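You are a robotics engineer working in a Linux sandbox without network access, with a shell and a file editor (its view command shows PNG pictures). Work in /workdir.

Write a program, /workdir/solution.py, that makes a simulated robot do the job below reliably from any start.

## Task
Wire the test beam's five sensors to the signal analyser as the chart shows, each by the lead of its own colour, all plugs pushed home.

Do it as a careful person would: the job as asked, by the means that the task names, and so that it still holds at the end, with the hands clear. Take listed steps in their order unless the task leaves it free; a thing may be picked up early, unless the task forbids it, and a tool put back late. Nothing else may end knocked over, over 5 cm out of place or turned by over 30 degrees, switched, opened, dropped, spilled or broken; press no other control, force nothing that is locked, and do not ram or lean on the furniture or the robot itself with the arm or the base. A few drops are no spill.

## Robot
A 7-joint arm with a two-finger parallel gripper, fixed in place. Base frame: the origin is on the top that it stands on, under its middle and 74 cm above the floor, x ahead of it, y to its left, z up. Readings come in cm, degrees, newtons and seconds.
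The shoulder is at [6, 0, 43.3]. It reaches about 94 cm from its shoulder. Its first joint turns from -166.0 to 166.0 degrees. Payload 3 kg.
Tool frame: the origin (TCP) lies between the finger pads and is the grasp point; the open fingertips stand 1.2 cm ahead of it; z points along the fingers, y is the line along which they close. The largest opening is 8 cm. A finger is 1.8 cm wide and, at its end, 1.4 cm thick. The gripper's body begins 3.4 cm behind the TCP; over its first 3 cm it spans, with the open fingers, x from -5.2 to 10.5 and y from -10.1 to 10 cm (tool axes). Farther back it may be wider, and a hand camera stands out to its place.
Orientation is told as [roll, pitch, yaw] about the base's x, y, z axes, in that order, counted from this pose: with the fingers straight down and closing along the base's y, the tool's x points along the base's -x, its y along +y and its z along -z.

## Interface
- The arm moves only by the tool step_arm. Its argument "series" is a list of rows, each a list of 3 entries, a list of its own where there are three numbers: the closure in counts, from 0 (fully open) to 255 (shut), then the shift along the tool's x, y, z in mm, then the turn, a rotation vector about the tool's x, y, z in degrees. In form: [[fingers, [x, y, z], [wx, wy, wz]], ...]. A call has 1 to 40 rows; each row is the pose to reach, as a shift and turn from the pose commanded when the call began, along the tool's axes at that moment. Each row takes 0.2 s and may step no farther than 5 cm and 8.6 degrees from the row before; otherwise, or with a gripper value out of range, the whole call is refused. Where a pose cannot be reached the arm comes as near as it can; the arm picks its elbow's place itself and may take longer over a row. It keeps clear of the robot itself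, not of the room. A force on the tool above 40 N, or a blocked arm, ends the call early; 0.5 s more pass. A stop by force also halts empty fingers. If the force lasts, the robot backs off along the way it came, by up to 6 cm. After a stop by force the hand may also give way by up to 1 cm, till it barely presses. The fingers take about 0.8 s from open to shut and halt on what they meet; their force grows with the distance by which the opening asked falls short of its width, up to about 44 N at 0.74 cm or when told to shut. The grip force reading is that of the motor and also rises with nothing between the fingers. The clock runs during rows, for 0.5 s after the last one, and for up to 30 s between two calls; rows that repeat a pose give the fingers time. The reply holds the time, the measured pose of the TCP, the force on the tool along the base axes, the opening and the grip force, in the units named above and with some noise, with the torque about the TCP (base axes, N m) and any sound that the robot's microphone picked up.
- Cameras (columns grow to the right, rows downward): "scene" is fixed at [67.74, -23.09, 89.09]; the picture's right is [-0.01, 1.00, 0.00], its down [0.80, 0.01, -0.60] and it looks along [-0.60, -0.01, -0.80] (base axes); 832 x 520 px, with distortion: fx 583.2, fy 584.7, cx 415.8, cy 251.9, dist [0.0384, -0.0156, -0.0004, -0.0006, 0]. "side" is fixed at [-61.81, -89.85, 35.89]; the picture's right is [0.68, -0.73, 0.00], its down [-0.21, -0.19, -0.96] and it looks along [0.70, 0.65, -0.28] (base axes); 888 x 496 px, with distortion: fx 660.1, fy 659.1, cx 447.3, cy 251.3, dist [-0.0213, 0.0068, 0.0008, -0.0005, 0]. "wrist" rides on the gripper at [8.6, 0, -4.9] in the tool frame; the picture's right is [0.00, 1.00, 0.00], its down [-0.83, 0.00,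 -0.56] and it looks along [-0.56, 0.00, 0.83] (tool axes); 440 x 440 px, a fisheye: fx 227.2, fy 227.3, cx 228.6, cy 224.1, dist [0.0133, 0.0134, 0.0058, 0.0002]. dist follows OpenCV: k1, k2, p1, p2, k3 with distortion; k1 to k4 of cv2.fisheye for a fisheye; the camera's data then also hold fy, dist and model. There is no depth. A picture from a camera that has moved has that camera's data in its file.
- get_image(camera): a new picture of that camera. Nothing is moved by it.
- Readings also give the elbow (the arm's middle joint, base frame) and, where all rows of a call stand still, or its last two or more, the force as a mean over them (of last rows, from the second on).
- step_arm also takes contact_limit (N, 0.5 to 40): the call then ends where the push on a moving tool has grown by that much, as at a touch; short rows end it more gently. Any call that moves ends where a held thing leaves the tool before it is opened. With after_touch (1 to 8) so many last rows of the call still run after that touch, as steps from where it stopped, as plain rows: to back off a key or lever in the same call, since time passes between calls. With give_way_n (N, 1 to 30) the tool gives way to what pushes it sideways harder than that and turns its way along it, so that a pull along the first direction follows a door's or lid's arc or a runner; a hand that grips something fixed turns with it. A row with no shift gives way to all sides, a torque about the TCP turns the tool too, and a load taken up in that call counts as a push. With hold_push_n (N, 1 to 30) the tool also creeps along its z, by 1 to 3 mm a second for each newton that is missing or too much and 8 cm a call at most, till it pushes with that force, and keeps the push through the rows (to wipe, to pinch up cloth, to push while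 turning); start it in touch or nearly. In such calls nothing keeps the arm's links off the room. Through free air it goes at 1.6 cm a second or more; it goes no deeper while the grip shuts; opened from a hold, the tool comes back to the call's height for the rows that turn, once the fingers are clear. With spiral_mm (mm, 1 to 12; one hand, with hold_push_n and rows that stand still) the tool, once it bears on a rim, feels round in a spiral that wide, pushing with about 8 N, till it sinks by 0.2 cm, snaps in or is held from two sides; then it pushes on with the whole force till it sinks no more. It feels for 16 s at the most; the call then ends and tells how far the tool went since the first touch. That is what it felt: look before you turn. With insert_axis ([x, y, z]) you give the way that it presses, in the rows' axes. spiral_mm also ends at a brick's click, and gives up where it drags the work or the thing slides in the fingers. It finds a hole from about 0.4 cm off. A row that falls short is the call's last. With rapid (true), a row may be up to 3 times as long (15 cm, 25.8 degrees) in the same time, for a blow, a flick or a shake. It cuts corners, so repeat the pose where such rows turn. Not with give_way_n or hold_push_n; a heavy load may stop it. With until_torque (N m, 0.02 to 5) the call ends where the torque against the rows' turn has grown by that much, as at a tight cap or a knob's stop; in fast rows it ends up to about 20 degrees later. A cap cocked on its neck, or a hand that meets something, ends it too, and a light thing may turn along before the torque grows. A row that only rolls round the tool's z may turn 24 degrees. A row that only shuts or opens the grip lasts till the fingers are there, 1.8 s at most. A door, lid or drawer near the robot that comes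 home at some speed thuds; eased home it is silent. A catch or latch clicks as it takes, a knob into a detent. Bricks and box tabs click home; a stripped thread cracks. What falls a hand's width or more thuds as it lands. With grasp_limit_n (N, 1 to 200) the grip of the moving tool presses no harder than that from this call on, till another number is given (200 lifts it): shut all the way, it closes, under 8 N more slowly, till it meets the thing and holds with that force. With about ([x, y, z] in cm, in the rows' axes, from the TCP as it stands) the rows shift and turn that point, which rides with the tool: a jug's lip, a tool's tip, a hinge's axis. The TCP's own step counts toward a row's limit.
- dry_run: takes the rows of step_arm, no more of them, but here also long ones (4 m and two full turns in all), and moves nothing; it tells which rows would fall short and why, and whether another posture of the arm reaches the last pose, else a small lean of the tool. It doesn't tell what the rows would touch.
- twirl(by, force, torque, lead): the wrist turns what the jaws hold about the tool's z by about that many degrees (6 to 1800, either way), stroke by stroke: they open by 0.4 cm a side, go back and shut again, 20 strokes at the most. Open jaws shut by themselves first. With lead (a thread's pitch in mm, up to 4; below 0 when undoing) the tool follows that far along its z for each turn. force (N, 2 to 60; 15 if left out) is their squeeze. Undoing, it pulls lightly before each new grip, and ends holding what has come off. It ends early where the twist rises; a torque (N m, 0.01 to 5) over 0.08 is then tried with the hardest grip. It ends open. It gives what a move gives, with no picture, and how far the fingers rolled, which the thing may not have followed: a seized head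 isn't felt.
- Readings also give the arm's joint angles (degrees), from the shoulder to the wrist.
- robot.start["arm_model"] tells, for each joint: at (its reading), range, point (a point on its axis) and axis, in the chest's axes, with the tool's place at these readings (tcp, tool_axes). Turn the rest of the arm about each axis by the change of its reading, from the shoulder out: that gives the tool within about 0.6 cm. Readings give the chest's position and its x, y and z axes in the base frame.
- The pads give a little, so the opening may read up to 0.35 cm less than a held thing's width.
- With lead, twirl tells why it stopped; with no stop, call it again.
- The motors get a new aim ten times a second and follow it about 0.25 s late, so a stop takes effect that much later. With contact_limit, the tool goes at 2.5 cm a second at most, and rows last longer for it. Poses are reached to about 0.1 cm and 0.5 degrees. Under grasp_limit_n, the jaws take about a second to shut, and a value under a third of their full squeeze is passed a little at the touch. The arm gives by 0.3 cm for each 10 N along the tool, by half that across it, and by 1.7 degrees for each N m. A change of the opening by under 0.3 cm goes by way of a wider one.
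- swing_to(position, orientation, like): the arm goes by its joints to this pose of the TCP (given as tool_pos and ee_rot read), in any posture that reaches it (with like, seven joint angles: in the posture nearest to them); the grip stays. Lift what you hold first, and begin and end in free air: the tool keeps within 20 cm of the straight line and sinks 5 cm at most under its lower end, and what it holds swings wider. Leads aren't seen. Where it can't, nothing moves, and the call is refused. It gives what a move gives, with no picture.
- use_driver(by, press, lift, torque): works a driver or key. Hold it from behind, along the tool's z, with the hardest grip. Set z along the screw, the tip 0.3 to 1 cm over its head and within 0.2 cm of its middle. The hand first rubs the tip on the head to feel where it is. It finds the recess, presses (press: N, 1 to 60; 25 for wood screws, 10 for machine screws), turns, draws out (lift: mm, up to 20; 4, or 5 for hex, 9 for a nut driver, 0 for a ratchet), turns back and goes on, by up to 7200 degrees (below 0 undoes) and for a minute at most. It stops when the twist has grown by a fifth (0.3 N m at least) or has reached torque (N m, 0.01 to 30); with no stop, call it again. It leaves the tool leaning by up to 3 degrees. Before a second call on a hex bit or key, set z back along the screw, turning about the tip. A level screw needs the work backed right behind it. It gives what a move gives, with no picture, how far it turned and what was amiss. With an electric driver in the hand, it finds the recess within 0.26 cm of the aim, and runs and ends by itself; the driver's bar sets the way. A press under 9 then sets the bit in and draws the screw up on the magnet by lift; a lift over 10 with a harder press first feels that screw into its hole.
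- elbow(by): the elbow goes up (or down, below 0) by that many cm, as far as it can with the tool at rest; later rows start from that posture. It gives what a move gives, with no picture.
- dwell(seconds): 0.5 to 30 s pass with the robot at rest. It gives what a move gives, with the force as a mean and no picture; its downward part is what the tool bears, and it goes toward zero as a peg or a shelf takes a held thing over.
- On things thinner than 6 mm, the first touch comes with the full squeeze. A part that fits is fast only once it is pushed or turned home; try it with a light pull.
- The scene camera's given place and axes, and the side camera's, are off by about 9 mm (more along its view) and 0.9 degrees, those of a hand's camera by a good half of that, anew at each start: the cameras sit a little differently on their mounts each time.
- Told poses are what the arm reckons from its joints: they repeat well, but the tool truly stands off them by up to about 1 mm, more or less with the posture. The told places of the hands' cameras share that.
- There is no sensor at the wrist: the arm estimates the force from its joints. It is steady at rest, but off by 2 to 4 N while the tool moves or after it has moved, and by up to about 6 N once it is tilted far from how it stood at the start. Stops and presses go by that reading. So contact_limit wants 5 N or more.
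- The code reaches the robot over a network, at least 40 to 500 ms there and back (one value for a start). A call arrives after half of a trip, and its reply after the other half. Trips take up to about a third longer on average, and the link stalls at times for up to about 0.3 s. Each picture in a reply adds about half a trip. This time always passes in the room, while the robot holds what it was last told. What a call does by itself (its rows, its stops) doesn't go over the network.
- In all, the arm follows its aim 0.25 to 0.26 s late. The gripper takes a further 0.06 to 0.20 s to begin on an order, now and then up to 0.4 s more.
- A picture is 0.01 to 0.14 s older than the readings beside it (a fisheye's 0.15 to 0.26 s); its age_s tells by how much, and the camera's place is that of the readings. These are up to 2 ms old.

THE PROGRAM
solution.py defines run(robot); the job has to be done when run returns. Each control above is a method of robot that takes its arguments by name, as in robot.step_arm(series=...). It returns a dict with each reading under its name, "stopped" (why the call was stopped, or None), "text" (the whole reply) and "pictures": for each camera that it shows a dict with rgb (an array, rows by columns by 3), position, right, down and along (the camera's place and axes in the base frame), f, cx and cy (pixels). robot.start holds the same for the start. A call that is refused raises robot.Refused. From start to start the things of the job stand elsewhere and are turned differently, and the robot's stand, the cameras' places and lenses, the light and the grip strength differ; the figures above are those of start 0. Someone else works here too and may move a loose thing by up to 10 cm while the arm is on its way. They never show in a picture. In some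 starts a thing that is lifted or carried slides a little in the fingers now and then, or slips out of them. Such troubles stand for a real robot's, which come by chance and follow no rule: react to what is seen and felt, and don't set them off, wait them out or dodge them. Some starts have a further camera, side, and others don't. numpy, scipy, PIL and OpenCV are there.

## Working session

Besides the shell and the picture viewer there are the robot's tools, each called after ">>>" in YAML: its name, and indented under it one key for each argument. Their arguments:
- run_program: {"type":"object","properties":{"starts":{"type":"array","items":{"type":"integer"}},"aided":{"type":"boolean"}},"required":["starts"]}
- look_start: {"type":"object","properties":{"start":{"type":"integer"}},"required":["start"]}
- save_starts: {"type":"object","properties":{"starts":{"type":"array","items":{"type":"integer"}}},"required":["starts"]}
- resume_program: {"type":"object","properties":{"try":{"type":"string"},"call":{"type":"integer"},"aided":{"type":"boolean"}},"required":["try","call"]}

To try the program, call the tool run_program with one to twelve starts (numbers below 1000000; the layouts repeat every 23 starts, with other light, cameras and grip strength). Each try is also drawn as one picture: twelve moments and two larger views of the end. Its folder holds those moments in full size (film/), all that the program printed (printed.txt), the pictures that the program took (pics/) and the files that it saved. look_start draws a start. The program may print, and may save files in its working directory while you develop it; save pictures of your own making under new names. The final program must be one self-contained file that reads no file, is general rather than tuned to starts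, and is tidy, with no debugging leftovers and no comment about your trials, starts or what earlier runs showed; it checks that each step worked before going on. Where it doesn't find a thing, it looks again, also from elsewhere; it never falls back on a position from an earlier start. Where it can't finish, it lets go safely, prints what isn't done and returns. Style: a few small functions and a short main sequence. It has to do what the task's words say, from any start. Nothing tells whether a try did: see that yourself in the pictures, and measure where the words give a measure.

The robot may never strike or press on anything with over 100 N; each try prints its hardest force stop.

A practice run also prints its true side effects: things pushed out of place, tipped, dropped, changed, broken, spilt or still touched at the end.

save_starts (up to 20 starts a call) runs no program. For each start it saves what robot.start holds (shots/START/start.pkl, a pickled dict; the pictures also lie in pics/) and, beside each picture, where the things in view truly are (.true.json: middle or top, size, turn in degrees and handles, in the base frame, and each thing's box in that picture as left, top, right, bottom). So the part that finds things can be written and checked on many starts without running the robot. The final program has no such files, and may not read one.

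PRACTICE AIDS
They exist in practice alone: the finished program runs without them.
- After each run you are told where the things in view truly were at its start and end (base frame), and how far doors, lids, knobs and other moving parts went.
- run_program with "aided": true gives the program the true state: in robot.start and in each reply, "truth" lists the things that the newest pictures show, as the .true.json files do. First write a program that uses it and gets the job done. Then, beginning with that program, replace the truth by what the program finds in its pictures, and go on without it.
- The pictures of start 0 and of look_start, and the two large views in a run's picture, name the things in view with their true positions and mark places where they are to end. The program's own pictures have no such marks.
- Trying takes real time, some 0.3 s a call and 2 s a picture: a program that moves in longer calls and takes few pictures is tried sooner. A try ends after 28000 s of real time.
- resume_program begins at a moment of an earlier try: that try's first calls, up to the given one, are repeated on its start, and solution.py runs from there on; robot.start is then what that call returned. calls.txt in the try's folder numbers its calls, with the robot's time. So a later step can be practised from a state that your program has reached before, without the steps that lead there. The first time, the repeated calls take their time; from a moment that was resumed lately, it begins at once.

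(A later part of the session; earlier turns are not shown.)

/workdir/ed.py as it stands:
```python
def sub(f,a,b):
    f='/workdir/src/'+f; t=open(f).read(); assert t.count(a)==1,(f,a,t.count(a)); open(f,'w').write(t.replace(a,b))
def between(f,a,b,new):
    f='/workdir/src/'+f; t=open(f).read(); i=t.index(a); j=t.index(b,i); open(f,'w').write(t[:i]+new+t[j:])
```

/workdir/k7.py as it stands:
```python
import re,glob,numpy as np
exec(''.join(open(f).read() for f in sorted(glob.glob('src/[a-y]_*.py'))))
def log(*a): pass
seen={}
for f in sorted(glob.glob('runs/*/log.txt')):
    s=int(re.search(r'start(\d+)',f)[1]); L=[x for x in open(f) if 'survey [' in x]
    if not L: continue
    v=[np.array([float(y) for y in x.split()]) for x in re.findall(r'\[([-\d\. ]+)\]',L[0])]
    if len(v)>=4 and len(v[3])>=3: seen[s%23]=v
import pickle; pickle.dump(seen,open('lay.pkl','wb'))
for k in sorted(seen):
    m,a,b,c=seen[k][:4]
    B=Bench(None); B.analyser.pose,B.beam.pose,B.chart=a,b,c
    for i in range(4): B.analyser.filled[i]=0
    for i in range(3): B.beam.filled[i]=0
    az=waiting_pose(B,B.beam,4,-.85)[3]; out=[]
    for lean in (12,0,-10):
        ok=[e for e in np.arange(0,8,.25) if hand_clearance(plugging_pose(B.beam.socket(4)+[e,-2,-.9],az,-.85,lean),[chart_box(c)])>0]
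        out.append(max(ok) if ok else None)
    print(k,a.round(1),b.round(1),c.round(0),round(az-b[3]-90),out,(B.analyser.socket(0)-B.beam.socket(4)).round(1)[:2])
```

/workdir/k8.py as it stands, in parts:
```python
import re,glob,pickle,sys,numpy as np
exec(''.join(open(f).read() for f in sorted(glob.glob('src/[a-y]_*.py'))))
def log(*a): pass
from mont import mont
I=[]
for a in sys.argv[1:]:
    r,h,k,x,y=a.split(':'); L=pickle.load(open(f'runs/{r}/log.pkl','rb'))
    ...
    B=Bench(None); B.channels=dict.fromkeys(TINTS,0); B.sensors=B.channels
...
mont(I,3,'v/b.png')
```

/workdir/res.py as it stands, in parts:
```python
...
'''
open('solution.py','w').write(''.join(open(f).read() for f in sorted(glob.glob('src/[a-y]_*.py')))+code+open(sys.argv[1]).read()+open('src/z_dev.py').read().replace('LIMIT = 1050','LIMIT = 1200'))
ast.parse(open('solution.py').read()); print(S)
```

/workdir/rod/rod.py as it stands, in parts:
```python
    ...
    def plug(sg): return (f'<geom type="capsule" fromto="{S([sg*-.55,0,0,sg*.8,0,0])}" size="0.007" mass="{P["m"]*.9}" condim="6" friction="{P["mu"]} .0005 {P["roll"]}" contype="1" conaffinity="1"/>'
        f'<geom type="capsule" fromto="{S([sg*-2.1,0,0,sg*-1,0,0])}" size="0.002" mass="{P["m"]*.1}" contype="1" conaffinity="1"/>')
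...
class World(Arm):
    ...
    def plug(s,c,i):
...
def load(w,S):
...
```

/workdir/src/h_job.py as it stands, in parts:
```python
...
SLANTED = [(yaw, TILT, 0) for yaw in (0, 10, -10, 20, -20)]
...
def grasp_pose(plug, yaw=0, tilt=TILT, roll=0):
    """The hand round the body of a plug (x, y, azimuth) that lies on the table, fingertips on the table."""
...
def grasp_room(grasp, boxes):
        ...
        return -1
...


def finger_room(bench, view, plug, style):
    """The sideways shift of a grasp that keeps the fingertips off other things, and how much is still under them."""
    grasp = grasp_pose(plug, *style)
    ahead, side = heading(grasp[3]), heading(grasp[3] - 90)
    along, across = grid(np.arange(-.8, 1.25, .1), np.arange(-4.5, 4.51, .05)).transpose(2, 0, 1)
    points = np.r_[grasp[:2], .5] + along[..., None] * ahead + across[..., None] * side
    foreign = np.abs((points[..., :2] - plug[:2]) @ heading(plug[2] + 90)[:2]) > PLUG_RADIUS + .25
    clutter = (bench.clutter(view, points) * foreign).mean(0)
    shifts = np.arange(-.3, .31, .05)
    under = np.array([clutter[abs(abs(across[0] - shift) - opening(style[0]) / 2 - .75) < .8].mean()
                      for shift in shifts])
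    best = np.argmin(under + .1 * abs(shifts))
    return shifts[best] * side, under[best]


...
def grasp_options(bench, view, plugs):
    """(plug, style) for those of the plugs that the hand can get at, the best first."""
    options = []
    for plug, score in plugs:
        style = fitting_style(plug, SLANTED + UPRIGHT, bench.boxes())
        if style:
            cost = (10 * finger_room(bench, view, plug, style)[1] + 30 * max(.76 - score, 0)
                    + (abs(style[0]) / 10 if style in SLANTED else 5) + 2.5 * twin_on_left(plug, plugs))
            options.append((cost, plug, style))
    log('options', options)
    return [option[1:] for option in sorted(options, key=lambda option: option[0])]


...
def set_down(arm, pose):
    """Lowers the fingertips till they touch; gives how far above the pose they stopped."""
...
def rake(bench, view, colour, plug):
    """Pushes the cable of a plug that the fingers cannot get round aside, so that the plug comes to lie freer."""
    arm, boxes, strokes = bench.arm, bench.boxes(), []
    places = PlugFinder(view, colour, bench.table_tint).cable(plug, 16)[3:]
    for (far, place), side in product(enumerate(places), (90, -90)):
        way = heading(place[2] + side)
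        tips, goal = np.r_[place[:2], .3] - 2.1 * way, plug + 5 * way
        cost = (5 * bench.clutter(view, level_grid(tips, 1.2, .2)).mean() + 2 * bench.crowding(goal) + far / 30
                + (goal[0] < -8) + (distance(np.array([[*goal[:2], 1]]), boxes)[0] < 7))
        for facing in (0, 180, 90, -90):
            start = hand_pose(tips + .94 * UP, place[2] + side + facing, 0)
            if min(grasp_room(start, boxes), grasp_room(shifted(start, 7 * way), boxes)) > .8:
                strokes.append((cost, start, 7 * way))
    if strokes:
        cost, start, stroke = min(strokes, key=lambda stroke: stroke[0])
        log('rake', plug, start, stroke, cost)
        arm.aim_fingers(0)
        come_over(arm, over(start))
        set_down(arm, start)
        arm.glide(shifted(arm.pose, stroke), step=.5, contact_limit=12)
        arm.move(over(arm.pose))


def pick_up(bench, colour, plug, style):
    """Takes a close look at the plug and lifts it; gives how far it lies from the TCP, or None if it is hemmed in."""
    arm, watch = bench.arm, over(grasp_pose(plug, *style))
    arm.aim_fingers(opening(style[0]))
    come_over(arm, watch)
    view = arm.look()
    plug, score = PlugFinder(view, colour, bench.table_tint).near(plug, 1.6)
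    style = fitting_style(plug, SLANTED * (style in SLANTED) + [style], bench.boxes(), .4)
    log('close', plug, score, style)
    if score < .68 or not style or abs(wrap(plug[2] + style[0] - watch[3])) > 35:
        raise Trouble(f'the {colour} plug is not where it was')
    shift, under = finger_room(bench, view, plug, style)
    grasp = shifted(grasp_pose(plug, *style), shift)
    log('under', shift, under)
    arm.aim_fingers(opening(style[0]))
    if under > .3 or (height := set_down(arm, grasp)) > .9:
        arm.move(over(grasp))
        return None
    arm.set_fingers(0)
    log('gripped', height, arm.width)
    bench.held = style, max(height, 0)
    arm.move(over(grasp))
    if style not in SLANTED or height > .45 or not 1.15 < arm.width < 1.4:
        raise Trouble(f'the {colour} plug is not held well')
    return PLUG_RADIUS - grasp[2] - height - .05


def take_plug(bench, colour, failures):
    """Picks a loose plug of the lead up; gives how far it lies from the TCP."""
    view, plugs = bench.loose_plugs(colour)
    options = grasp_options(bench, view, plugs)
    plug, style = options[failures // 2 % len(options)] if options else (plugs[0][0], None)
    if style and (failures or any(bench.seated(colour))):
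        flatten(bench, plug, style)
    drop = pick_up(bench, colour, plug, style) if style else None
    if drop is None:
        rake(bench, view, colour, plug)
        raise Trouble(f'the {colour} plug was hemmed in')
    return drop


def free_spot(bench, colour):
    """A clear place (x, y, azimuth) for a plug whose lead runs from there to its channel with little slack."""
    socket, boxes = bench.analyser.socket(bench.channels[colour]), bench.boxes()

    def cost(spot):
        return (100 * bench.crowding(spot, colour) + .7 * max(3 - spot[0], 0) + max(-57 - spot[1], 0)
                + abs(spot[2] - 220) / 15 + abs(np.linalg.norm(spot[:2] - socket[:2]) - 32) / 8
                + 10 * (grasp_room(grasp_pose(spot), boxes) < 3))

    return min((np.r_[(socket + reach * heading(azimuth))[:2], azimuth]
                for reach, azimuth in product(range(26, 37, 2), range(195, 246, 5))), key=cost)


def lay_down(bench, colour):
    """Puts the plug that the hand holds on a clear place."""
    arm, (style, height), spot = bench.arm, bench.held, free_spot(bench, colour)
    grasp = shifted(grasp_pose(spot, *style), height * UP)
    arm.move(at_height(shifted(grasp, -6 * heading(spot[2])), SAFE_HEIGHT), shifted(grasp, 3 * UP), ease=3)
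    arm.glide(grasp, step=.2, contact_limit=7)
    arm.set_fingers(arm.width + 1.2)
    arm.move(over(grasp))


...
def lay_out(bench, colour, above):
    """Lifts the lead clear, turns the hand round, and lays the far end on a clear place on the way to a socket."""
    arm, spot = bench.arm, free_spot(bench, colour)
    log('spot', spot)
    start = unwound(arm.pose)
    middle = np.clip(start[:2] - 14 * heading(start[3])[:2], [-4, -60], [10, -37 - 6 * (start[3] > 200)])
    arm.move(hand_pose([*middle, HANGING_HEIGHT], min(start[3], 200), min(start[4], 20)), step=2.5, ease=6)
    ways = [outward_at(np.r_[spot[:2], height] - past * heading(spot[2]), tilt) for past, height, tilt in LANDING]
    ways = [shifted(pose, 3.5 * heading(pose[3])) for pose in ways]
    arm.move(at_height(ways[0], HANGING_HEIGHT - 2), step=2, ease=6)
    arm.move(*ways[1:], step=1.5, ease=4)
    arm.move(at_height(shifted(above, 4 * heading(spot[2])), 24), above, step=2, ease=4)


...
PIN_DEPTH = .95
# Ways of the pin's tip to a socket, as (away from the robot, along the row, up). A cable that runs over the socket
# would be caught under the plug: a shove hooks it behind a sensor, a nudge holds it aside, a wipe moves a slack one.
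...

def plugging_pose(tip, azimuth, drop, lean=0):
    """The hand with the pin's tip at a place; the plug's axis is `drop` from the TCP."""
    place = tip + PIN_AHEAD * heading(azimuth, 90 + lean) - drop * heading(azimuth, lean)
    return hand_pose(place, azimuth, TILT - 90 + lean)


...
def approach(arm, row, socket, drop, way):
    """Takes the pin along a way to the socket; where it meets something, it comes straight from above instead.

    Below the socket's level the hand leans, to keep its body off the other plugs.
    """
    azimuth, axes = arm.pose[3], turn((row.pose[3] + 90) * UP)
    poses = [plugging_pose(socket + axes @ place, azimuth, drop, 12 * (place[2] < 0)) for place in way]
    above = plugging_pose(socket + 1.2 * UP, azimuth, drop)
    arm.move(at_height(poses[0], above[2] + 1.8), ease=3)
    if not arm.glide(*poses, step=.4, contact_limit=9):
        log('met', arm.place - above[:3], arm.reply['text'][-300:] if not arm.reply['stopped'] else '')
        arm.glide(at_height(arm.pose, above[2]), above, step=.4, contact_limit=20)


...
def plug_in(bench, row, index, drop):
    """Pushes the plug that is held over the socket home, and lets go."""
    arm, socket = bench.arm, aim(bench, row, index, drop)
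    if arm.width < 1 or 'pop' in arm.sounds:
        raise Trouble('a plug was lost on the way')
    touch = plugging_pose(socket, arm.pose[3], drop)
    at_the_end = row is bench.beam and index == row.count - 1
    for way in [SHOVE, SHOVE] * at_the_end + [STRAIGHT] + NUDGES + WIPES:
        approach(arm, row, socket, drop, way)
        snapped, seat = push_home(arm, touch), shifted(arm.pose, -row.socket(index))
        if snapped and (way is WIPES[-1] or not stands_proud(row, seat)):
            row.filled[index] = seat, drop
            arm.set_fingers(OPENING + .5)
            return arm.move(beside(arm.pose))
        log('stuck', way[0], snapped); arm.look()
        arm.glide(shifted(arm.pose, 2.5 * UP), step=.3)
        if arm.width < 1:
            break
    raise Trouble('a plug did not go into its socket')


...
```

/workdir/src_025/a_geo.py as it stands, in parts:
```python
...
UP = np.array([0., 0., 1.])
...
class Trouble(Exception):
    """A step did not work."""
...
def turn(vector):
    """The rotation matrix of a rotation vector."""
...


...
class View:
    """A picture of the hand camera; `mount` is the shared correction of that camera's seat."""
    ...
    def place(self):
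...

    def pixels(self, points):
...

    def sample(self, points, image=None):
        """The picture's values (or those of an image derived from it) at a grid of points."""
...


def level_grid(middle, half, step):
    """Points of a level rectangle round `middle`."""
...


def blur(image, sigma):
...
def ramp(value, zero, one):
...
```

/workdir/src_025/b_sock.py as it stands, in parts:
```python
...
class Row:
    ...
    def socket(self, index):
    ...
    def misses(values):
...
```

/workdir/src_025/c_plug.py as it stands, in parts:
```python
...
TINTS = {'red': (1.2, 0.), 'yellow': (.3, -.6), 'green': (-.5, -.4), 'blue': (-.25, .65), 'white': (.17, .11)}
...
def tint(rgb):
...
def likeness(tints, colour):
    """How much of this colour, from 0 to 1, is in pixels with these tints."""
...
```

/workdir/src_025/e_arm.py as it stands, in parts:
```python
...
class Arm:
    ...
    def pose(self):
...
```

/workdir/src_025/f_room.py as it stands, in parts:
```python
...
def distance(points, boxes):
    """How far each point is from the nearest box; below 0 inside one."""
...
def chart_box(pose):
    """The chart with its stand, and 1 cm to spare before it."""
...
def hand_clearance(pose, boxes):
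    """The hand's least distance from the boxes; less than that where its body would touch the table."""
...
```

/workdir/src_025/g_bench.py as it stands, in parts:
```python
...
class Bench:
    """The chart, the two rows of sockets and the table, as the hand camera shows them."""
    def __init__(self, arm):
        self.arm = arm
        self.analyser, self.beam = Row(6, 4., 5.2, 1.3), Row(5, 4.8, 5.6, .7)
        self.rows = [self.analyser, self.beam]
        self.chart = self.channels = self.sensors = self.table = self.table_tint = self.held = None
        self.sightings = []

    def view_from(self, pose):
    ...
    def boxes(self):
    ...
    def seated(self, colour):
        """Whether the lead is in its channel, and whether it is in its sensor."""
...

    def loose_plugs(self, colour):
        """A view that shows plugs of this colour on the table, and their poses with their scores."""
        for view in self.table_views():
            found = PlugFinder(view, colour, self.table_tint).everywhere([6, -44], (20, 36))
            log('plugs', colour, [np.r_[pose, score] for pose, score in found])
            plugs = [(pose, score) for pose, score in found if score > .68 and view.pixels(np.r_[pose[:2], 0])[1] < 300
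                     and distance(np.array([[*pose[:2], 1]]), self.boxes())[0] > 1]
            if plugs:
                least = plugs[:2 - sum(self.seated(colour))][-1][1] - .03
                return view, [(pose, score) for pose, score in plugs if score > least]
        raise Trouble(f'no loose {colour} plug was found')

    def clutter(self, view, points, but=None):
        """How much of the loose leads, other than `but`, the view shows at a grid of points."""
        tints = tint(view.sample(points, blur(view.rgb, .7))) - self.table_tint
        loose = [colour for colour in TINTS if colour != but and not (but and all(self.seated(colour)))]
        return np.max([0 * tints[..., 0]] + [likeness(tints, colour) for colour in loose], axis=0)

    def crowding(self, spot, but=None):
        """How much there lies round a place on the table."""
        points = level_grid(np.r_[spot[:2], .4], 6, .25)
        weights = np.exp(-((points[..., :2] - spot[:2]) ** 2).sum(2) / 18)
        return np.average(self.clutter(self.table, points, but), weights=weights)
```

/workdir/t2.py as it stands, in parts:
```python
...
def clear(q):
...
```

```bash
cd /workdir && cat ed.py && python - <<'E'
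from ed import *
h='src/h_job.py'; g='src/g_bench.py'
sub(h,"""    \"\"\"The sideways shift of a grasp that keeps the fingertips off other things, and how much is still under them.\"\"\"""","""    \"\"\"The sideways shift of a grasp that keeps the fingertips off other things, and how much is still under them.\"\"\"""")
sub(h,"""(10 * finger_room(bench, view, plug, style)[1] + 30 * max(.76 - score, 0)
""","""(10 * finger_room(bench, view, plug, style)[1] + 30 * max(.76 - score, 0) + 2 * bench.misses(plug)
""")
between(h,"        tips, goal = np.r_[place[:2], .3]","        for facing in","""        tips, goal = np.r_[place[:2], .3] - 2.1 * way, plug + 5 * way
        under, ahead = level_grid(tips, 1.2, .2), level_grid(np.r_[plug[:2], .5] + 3 * way, 1.8, .2)
        cost = (5 * bench.clutter(view, under).mean() + 6 * bench.clutter(view, ahead).mean() + far / 30
                + (goal[0] < -8) + (distance(np.array([[*goal[:2], 1]]), boxes)[0] < 7))
""")
sub(h,"if score < .68 or not style","if score < .55 or not style")
sub(h,"    if under > .3 or (height := set_down(arm, grasp)) > .9:\n","    height = set_down(arm, grasp)\n    if height > .9:\n")
sub(h,"""    plug, style = options[failures // 2 % len(options)] if options else (plugs[0][0], None)
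""","""    plug, style = options[0] if options else (plugs[0][0], None)
    bench.missed.append(plug)
""")
sub(h,"""        raise Trouble(f'the {colour} plug was hemmed in')
""","""        raise Trouble(f'the {colour} plug was hemmed in')
    bench.missed.clear()
""")
sub(h,"def free_spot(bench, colour):","def free_spot(bench, colour, style=SLANTED[0], ignored=None):")
sub(h,"100 * bench.crowding(spot, colour)","100 * bench.crowding(spot, ignored)")
sub(h,"10 * (grasp_room(grasp_pose(spot), boxes) < 3))","10 * (min(grasp_room(grasp_pose(spot, *way), boxes) for way in (SLANTED[0], style)) < 3))")
sub(h,"""    arm, (style, height), spot = bench.arm, bench.held, free_spot(bench, colour)
""","""    arm, (style, height) = bench.arm, bench.held
    spot = free_spot(bench, colour, style)
""")
sub(h,"arm, spot = bench.arm, free_spot(bench, colour)\n    log('spot'","arm, spot = bench.arm, free_spot(bench, colour, ignored=colour)\n    log('spot'")
sub(g,"        self.sightings = []\n","        self.sightings, self.missed = [], []\n")
between(g,"            plugs = [(pose, score) for pose, score in found if","            if plugs:","""            plugs = [(pose, score - .05 * self.misses(pose)) for pose, score in found if score > .68
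                     and view.pixels(np.r_[pose[:2], 0])[1] < 300 and distance(np.array([[*pose[:2], 1]]), self.boxes())[0] > 1]
""")
sub(g,"least = plugs[:2 - sum(self.seated(colour))][-1][1] - .03","least = sorted((score for _, score in plugs), reverse=True)[:2 - sum(self.seated(colour))][-1] - .03")
sub(g,"    def loose_plugs(self, colour):",'''    def misses(self, plug):
        """How often the hand has gone for a plug at this place in vain."""
        return sum(np.linalg.norm(plug[:2] - other[:2]) < 1.5 for other in self.missed)

    def loose_plugs(self, colour):''')
between(g,"        tints = tint(view.sample(points, blur(view.rgb, .7)))","    def crowding","""        rgb = view.sample(points, blur(view.rgb, .7))
        loose = [colour for colour in TINTS if colour != but and not (but and all(self.seated(colour)))]
        likest = np.max([0 * rgb[..., 0]] + [likeness(tint(rgb) - self.table_tint, colour) for colour in loose], axis=0)
        return ramp(likest, .25, .8) * ramp(rgb.max(2), 9, 18)

""")
E
cat >> k7.py <<'E'
print()
for k in (1,3,18,22):
    m,a,b,c=seen[k][:4]
    B=Bench(None); B.analyser.pose,B.beam.pose,B.chart=a,b,c
    print(k,[max(e for e in np.arange(0,9,.25) if hand_clearance(plugging_pose(B.beam.socket(4)+[e,-2,-.9],0,-.85,lean),[chart_box(c)])>0) for lean in (12,20,25,30,35)])
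E
python k7.py | tail -4; python k8.py 025_start47:6:7:-2:-19 025_start61:32:33:5:-19 >/dev/null; cat ev.py ds.py
```

```text
def sub(f,a,b):
    f='/workdir/src/'+f; t=open(f).read(); assert t.count(a)==1,(f,a,t.count(a)); open(f,'w').write(t.replace(a,b))
def between(f,a,b,new):
    f='/workdir/src/'+f; t=open(f).read(); i=t.index(a); j=t.index(b,i); open(f,'w').write(t[:i]+new+t[j:])
1 [np.float64(5.25), np.float64(6.75), np.float64(7.75), np.float64(8.75), np.float64(8.75)]
3 [np.float64(3.0), np.float64(4.75), np.float64(5.75), np.float64(6.75), np.float64(8.0)]
18 [np.float64(5.0), np.float64(6.5), np.float64(7.5), np.float64(8.5), np.float64(8.75)]
22 [np.float64(3.5), np.float64(5.0), np.float64(6.25), np.float64(7.25), np.float64(8.5)]
import pickle,sys,numpy as np,time
from ds import *
from multiprocessing import Pool
G=load_src(); D=pickle.load(open('ds.pkl','rb'))
def one(d):
    v=G['View'](d['pic'],d['mount']); f=G['PlugFinder'](v,d['colour'],d['tint']); T=[np.array(t[0]) for t in d['truth']]
    if d['kind']=='plugs': F=[x for x in f.everywhere([6,-44],(20,36)) if v.pixels(np.r_[x[0][:2],0])[1]<300 and (x[0][0]<16 or x[0][1]<-42) and G['distance'](np.array([[*x[0][:2],1]]),G['OWN_STAND'])[0]>1]
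    else:
        T=sorted(T,key=lambda t:np.linalg.norm(t[:2]-np.array(d['pic']['tool'][0][:2])))[:1]; F=[f.near(t+[.3,-.2,0],1.6) for t in T]
    true=[min(F,key=lambda x:np.linalg.norm(x[0][:2]-t[:2]),default=None) for t in T]
    R=[(t,None,0,9) if x is None or np.linalg.norm(x[0][:2]-t[:2])>1.5 else (t,x[0],x[1],np.linalg.norm(x[0][:2]-t[:2])) for t,x in zip(T,true)]
    false=[x for x in F if all(np.linalg.norm(x[0][:2]-t[:2])>1.5 for t in T)]
    return d['run'],d['k'],d['kind'],d['colour'],R,false[:1]
if __name__=='__main__':
    import cv2; cv2.setNumThreads(1)
    S=[d for d in D if d['colour'] in sys.argv[1].split(',') and d['run']>=sys.argv[2]][::int(sys.argv[3])]
    t=time.time(); O=Pool(2).map(one,S); print(len(S),time.time()-t); pickle.dump(O,open('ev.pkl','wb')); np.set_printoptions(suppress=True,precision=1)
    for c in sys.argv[1].split(','):
        tr=[r[2] for o in O if o[3]==c for r in o[4]]; fa=[x[1] for o in O if o[3]==c for x in o[5]] or [0]
        print(c,'true',np.percentile(tr,[0,5,10,25,50]).round(2).tolist(),'false',np.percentile(fa,[50,90,100]).round(2).tolist())
    seen=set()
    for o in O:
        for r in o[4]:
            key=(o[0],o[2],tuple(np.round(r[0])))
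            if (r[2]<.74 or r[3]>.65) and key not in seen: seen.add(key); print(o[:4],r[0],r[1],round(float(r[2]),2),round(r[3],2))
        for x in o[5]:
            key=(o[0],tuple(np.round(x[0][:2]/3)))
            if x[1]>.66 and key not in seen: seen.add(key); print('   FALSE',o[:4],x[0],round(float(x[1]),2))
# data set of plug pictures from aided runs
import re,pickle,glob,sys,numpy as np
def load_src():
    g={}; exec(''.join(open(f).read() for f in sorted(glob.glob('/workdir/src/[a-y]_*.py'))),g); g['log']=lambda *a:None; g['snap']=lambda *a:None; return g
def nums(s): return np.array([float(x) for x in re.findall(r'-?\d+\.?\d*(?:e[-+]\d+)?',s)])
def build(dirs):
    G=load_src(); out=[]
    for d in dirs:
        T=open(d+'/log.txt').read().split('\n'); L=pickle.load(open(d+'/log.pkl','rb'))
        sv=[l for l in T if '] survey' in l]
        if not sv: continue
        mount=nums(re.findall(r'\[([^\]]*)\]',sv[-1])[1]); first=True
        for l in T:
            if '===' in l: col=l.split()[-2]; first=True
            m=re.match(r'\[\d+ c\d+ p(\d+)\] (plugs|close)',l)
            if not m: continue
            k=int(m[1])-1; p=L[k]
            if m[2]=='plugs' and first:
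                v=G['View'](p,mount); tt=np.median(G['tint'](v.sample(G['level_grid']([3,-45,0],(12,22),.5))),(0,1)); first=False
            if not p.get('truth'): continue
            tr=[(t['centre'],t.get('tilt')) for t in p['truth'] if t['name'].startswith(col+' plug') and t['centre'][2]<2.5]
            out.append(dict(run=d[5:],k=k,kind=m[2],colour=col,pic={a:b for a,b in p.items() if a!='truth'},mount=mount,tint=tt,truth=tr))
    return out
if __name__=='__main__':
    D=build(sys.argv[1:]); pickle.dump(D,open('ds.pkl','wb')); print(len(D),sum(d['colour']=='white' for d in D))Traceback (most recent call last):
  File "<stdin>", line 3, in <module>
  File "/workdir/ed.py", line 2, in sub
    f='/workdir/src/'+f; t=open(f).read(); assert t.count(a)==1,(f,a,t.count(a)); open(f,'w').write(t.replace(a,b))
                           ~~~~^^^
FileNotFoundError: [Errno 2] No such file or directory: '/workdir/src/src/h_job.py'
```

```bash
cd /workdir && python - <<'E'
from ed import *
h='h_job.py'; g='g_bench.py'
sub(h,"""(10 * finger_room(bench, view, plug, style)[1] + 30 * max(.76 - score, 0)
""","""(10 * finger_room(bench, view, plug, style)[1] + 30 * max(.76 - score, 0) + 2 * bench.misses(plug)
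""")
between(h,"        tips, goal = np.r_[place[:2], .3]","        for facing in","""        tips, goal = np.r_[place[:2], .3] - 2.1 * way, plug + 5 * way
        under, ahead = level_grid(tips, 1.2, .2), level_grid(np.r_[plug[:2], .5] + 3 * way, 1.8, .2)
        cost = (5 * bench.clutter(view, under).mean() + 6 * bench.clutter(view, ahead).mean() + far / 30
                + (goal[0] < -8) + (distance(np.array([[*goal[:2], 1]]), boxes)[0] < 7))
""")
sub(h,"if score < .68 or not style","if score < .55 or not style")
sub(h,"    if under > .3 or (height := set_down(arm, grasp)) > .9:\n","    height = set_down(arm, grasp)\n    if height > .9:\n")
sub(h,"""    plug, style = options[failures // 2 % len(options)] if options else (plugs[0][0], None)
""","""    plug, style = options[0] if options else (plugs[0][0], None)
    bench.missed.append(plug)
""")
sub(h,"""        raise Trouble(f'the {colour} plug was hemmed in')
""","""        raise Trouble(f'the {colour} plug was hemmed in')
    bench.missed.clear()
""")
sub(h,"def free_spot(bench, colour):","def free_spot(bench, colour, style=SLANTED[0], ignored=None):")
sub(h,"100 * bench.crowding(spot, colour)","100 * bench.crowding(spot, ignored)")
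sub(h,"10 * (grasp_room(grasp_pose(spot), boxes) < 3))","10 * (min(grasp_room(grasp_pose(spot, *way), boxes) for way in {SLANTED[0], style}) < 3))")
sub(h,"""    arm, (style, height), spot = bench.arm, bench.held, free_spot(bench, colour)
""","""    arm, (style, height) = bench.arm, bench.held
    spot = free_spot(bench, colour, style)
""")
sub(h,"arm, spot = bench.arm, free_spot(bench, colour)\n    log('spot'","arm, spot = bench.arm, free_spot(bench, colour, ignored=colour)\n    log('spot'")
sub(g,"        self.sightings = []\n","        self.sightings, self.missed = [], []\n")
between(g,"            plugs = [(pose, score) for pose, score in found if","            if plugs:","""            plugs = [(pose, score - .05 * self.misses(pose)) for pose, score in found if score > .68
                     and view.pixels(np.r_[pose[:2], 0])[1] < 300 and distance(np.array([[*pose[:2], 1]]), self.boxes())[0] > 1]
""")
sub(g,"least = plugs[:2 - sum(self.seated(colour))][-1][1] - .03","least = sorted((score for _, score in plugs), reverse=True)[:2 - sum(self.seated(colour))][-1] - .03")
sub(g,"    def loose_plugs(self, colour):",'''    def misses(self, plug):
        """How often the hand has gone for a plug at this place in vain."""
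        return sum(np.linalg.norm(plug[:2] - other[:2]) < 1.5 for other in self.missed)

    def loose_plugs(self, colour):''')
between(g,"        tints = tint(view.sample(points, blur(view.rgb, .7)))","    def crowding","""        rgb = view.sample(points, blur(view.rgb, .7))
        loose = [colour for colour in TINTS if colour != but and not (but and all(self.seated(colour)))]
        likest = np.max([0 * rgb[..., 0]] + [likeness(tint(rgb) - self.table_tint, colour) for colour in loose], axis=0)
        return ramp(likest, .25, .8) * ramp(rgb.max(2), 9, 18)

""")
between(h,"# Ways of the pin's tip to a socket","def plugging_pose","""# Ways of the pin's tip to a socket, as (away from the robot, along the row, up, lean); leaning keeps the hand's body off
# the other plugs and the chart. A cable that runs over the socket would be caught under the plug: a shove hooks it behind
# a sensor, a nudge holds it aside, a wipe moves a slack one.
STRAIGHT = [(0, 0, 1.2, 0)]
SHOVE = [(4.6, -2, 1, 25), (4.6, -2, -.9, 25), (2, -2, -.9, 12), (-2.2, -2, -.9, 12), (-2.2, -2, -1.4, 12),
         (-.9, -2, -1.4, 12), (0, -2, -1, 12), (0, -2, .3, 0), (0, 0, .3, 0)]
NUDGES = [[(x, 0, 1, lean), (x, 0, .05, lean), (0, 0, .05, 0)] for x, lean in ((3.2, 15), (-2, 0))]
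WIPES = [[(x, y, 1, 0), (x, y, .05, 0), (-x, -y, .05, 0), (0, 0, .05, 0)]
         for x, y in ((2.2, 0), (0, 2), (-2.2, 0), (0, -2))]


""")
between(h,'''    """Takes the pin along a way to the socket; where it meets something, it comes straight from above instead.\n''',"    above = plugging_pose(socket + 1.2",'''    """Takes the pin along a way to the socket; where it meets something, it comes straight from above instead."""
    azimuth, axes = arm.pose[3], turn((row.pose[3] + 90) * UP)
    poses = [plugging_pose(socket + axes @ place, azimuth, drop, lean) for *place, lean in way]
''')
sub(h,"""    at_the_end = row is bench.beam and index == row.count - 1
    for way in [SHOVE, SHOVE] * at_the_end + [STRAIGHT] + NUDGES + WIPES:
""","""    crossed = {row.count - 1: [SHOVE, SHOVE], row.count - 2: NUDGES[:1]}.get(index, []) if row is bench.beam else []
    for way in crossed + [STRAIGHT] + NUDGES + WIPES:
""")
E
python k8.py 025_start47:6:7:-2:-19 025_start61:32:33:5:-19 >/dev/null; cat >> k7.py <<'E'
for k in sorted(seen):
    m,a,b,c=seen[k][:4]
    B=Bench(None); B.analyser.pose,B.beam.pose,B.chart=a,b,c
    print(k,round(hand_clearance(plugging_pose(B.beam.socket(3)+[3.2,0,.05],0,-.85,15),[chart_box(c)]),1),end='; ')
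E
python k7.py | tail -1; sh mk.sh; grep -n "white 0" -A12 runs/025_start49/log.txt | grep -E "socket|azimuth"; grep -n "=== white" -A12 runs/025_start61/log.txt | grep -E "socket|azimuth"
```

```text
0 4.8; 1 2.7; 2 2.2; 3 -0.2; 5 3.2; 7 3.4; 9 2.8; 11 3.7; 12 5.6; 15 4.7; 17 2.9; 18 2.3; 19 3.3; 20 1.4; 21 2.8; 22 -0.2; 1223 solution.py
81-[438 c183 p32] azimuth -10.0 0.39
83-[462 c189 p33] socket [ 22.06 -26.78   5.27] [0.02 0.05 0.  ] 1.3
94-[513 c212 p36] azimuth 0.0 0.5
95-[527 c217 p37] socket [22.58 -6.07  5.7 ] None 1.28
91-[515 c211 p37] azimuth -10.0 0.4
93-[540 c217 p38] socket [ 22.06 -26.77   5.27] [-0.15 -0.01  0.  ] 1.27
104-[593 c240 p41] azimuth 0.0 0.5
105-[608 c245 p42] socket [22.52 -6.18  5.69] [-0.1  -0.05  0.  ] 1.27
```

View /workdir/v/b.png

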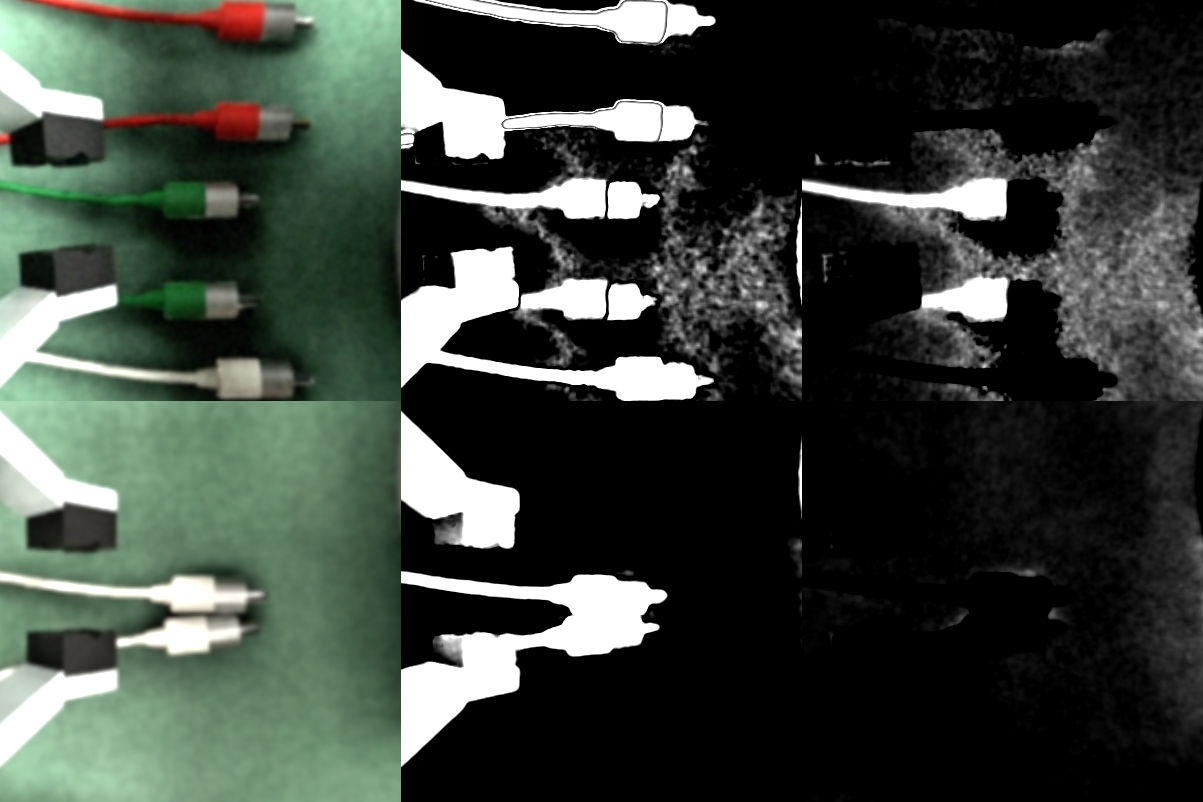

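```bash
cd /workdir && sed -i 's/((3.2, 15), (-2, 0))/((3.2, 20), (-2, 0))/' src/h_job.py && sed -i 's/LIMIT = 1050/LIMIT = 1150/' src/z_dev.py && sed -i "s/'LIMIT = 1050'/'LIMIT = 1150'/" res.py && sh mk.sh && rm -rf src_026 && cp -r src src_026 && python - <<'E'
import re,glob,pickle,numpy as np
exec(''.join(open(f).read() for f in sorted(glob.glob('src/[a-y]_*.py'))))
def log(*a): print(*a)
r='025_start57'; L=pickle.load(open(f'runs/{r}/log.pkl','rb'))
v=[np.array([float(y) for y in x.split()]) for x in re.findall(r'\[([-\d\. ]+)\]',[l for l in open(f'runs/{r}/log.txt') if 'survey [' in l][0])]
class A:
    def __getattr__(s,n): return lambda *a,**k: True
    place=np.array([0,0,20.]); pose=np.zeros(6)
B=Bench(A()); B.analyser.pose,B.beam.pose,B.chart=v[1:4]; B.channels={'red': 1, 'yellow': 2, 'green': 0, 'blue': 5, 'white': 3}; B.sensors={'red': 0, 'yellow': 1, 'green': 2, 'blue': 3, 'white': 4}
for k in (30,42,45,48):
    V=View(L[k],v[0]); B.table=V; B.table_tint=np.median(tint(V.sample(level_grid([3,-45,0],(12,22),.5))),(0,1))
    B.table_views=lambda: iter([V])
    view,plugs=B.loose_plugs('white'); o=grasp_options(B,view,plugs); rake(B,view,'white',o[0][0]); print(free_spot(B,'white',(160,-20,10)),free_spot(B,'white',ignored='white'))
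E
```

```text
1223 solution.py
plugs white [array([  4.2       , -23.4       ,  93.        ,   0.81663307]), array([  5.775     , -24.35      ,  93.75      ,   0.80571553]), array([ 18.65      , -12.45      , 283.5       ,   0.62517995]), array([ 20.8       , -42.925     , 186.        ,   0.56455638])]
options [(np.float32(2.4709558), array([  4.2, -23.4,  93. ]), (0, 45, 0)), (np.float32(5.5303917), array([  5.775, -24.35 ,  93.75 ]), (-10, 45, 0))]
rake [  4.2 -23.4  93. ] [  6.1996683  -33.90539774   1.24       174.           0.
   0.        ] [-6.96165327  0.73169924  0.        ] 0.16666667
down 18.76
[  1.53215186 -50.95805258 220.        ] [  3.06424074 -49.67247736 220.        ]
plugs white [array([  1.525     , -49.6       , 212.25      ,   0.79039872]), array([  3.05      , -50.75      , 221.25      ,   0.78232754]), array([ 18.575     , -12.375     , 281.25      ,   0.64524621])]
options [(np.float32(6.3553934), array([  1.525, -49.6  , 212.25 ]), (0, 45, 0)), (np.float32(3.4004734), array([  3.05, -50.75, 221.25]), (0, 45, 0))]
rake [  3.05 -50.75 221.25] [  9.12494192 -43.27049413   1.24       215.25         0.
   0.        ] [ 4.04001633 -5.71649089  0.        ] 0.40174794
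down 18.76
[ -1.0602343  -57.00163007 225.        ] [  3.06424074 -49.67247736 220.        ]
plugs white [array([  0.875     , -47.925     , 250.5       ,   0.82115346]), array([  2.825     , -49.65      , 267.        ,   0.81265428]), array([ 19.675     , -12.625     , 349.5       ,   0.62156059]), array([ 20.925     , -42.95      , 186.        ,   0.57122183])]
options [(np.float32(7.4471254), array([  0.875, -47.925, 250.5  ]), (-10, 45, 0)), (np.float32(5.7835093), array([  2.825, -49.65 , 267.   ]), (-20, 45, 0))]
rake [  2.825 -49.65  267.   ] [  0.90058663 -42.24735796   1.24       537.           0.
   0.        ] [ 6.99040674 -0.36635169  0.        ] 0.06666667
down 18.76
[ -3.0641148  -54.81477824 220.        ] [  3.06424074 -49.67247736 220.        ]
plugs white [array([ -4.00881905, -48.14092583, 261.75      ,   0.79062359]), array([ -2.175     , -49.35      , 277.5       ,   0.76828188]), array([ 18.575     , -12.35      , 281.25      ,   0.63975173]), array([ 20.925     , -42.925     , 186.        ,   0.58472483])]
options [(np.float32(9.796619), array([ -4.00881905, -48.14092583, 261.75      ]), (180, 0, 0)), (np.float32(8.477948), array([ -2.175, -49.35 , 277.5  ]), (180, 0, 0))]
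rake [ -2.175 -49.35  277.5  ] [ -5.29568213 -43.31219404   1.24       544.5          0.
   0.        ] [6.97842134 0.54921367 0.        ] 0.033333335
down 18.76
[ -1.0602343  -57.00163007 225.        ] [  3.06424074 -49.67247736 220.        ]
```

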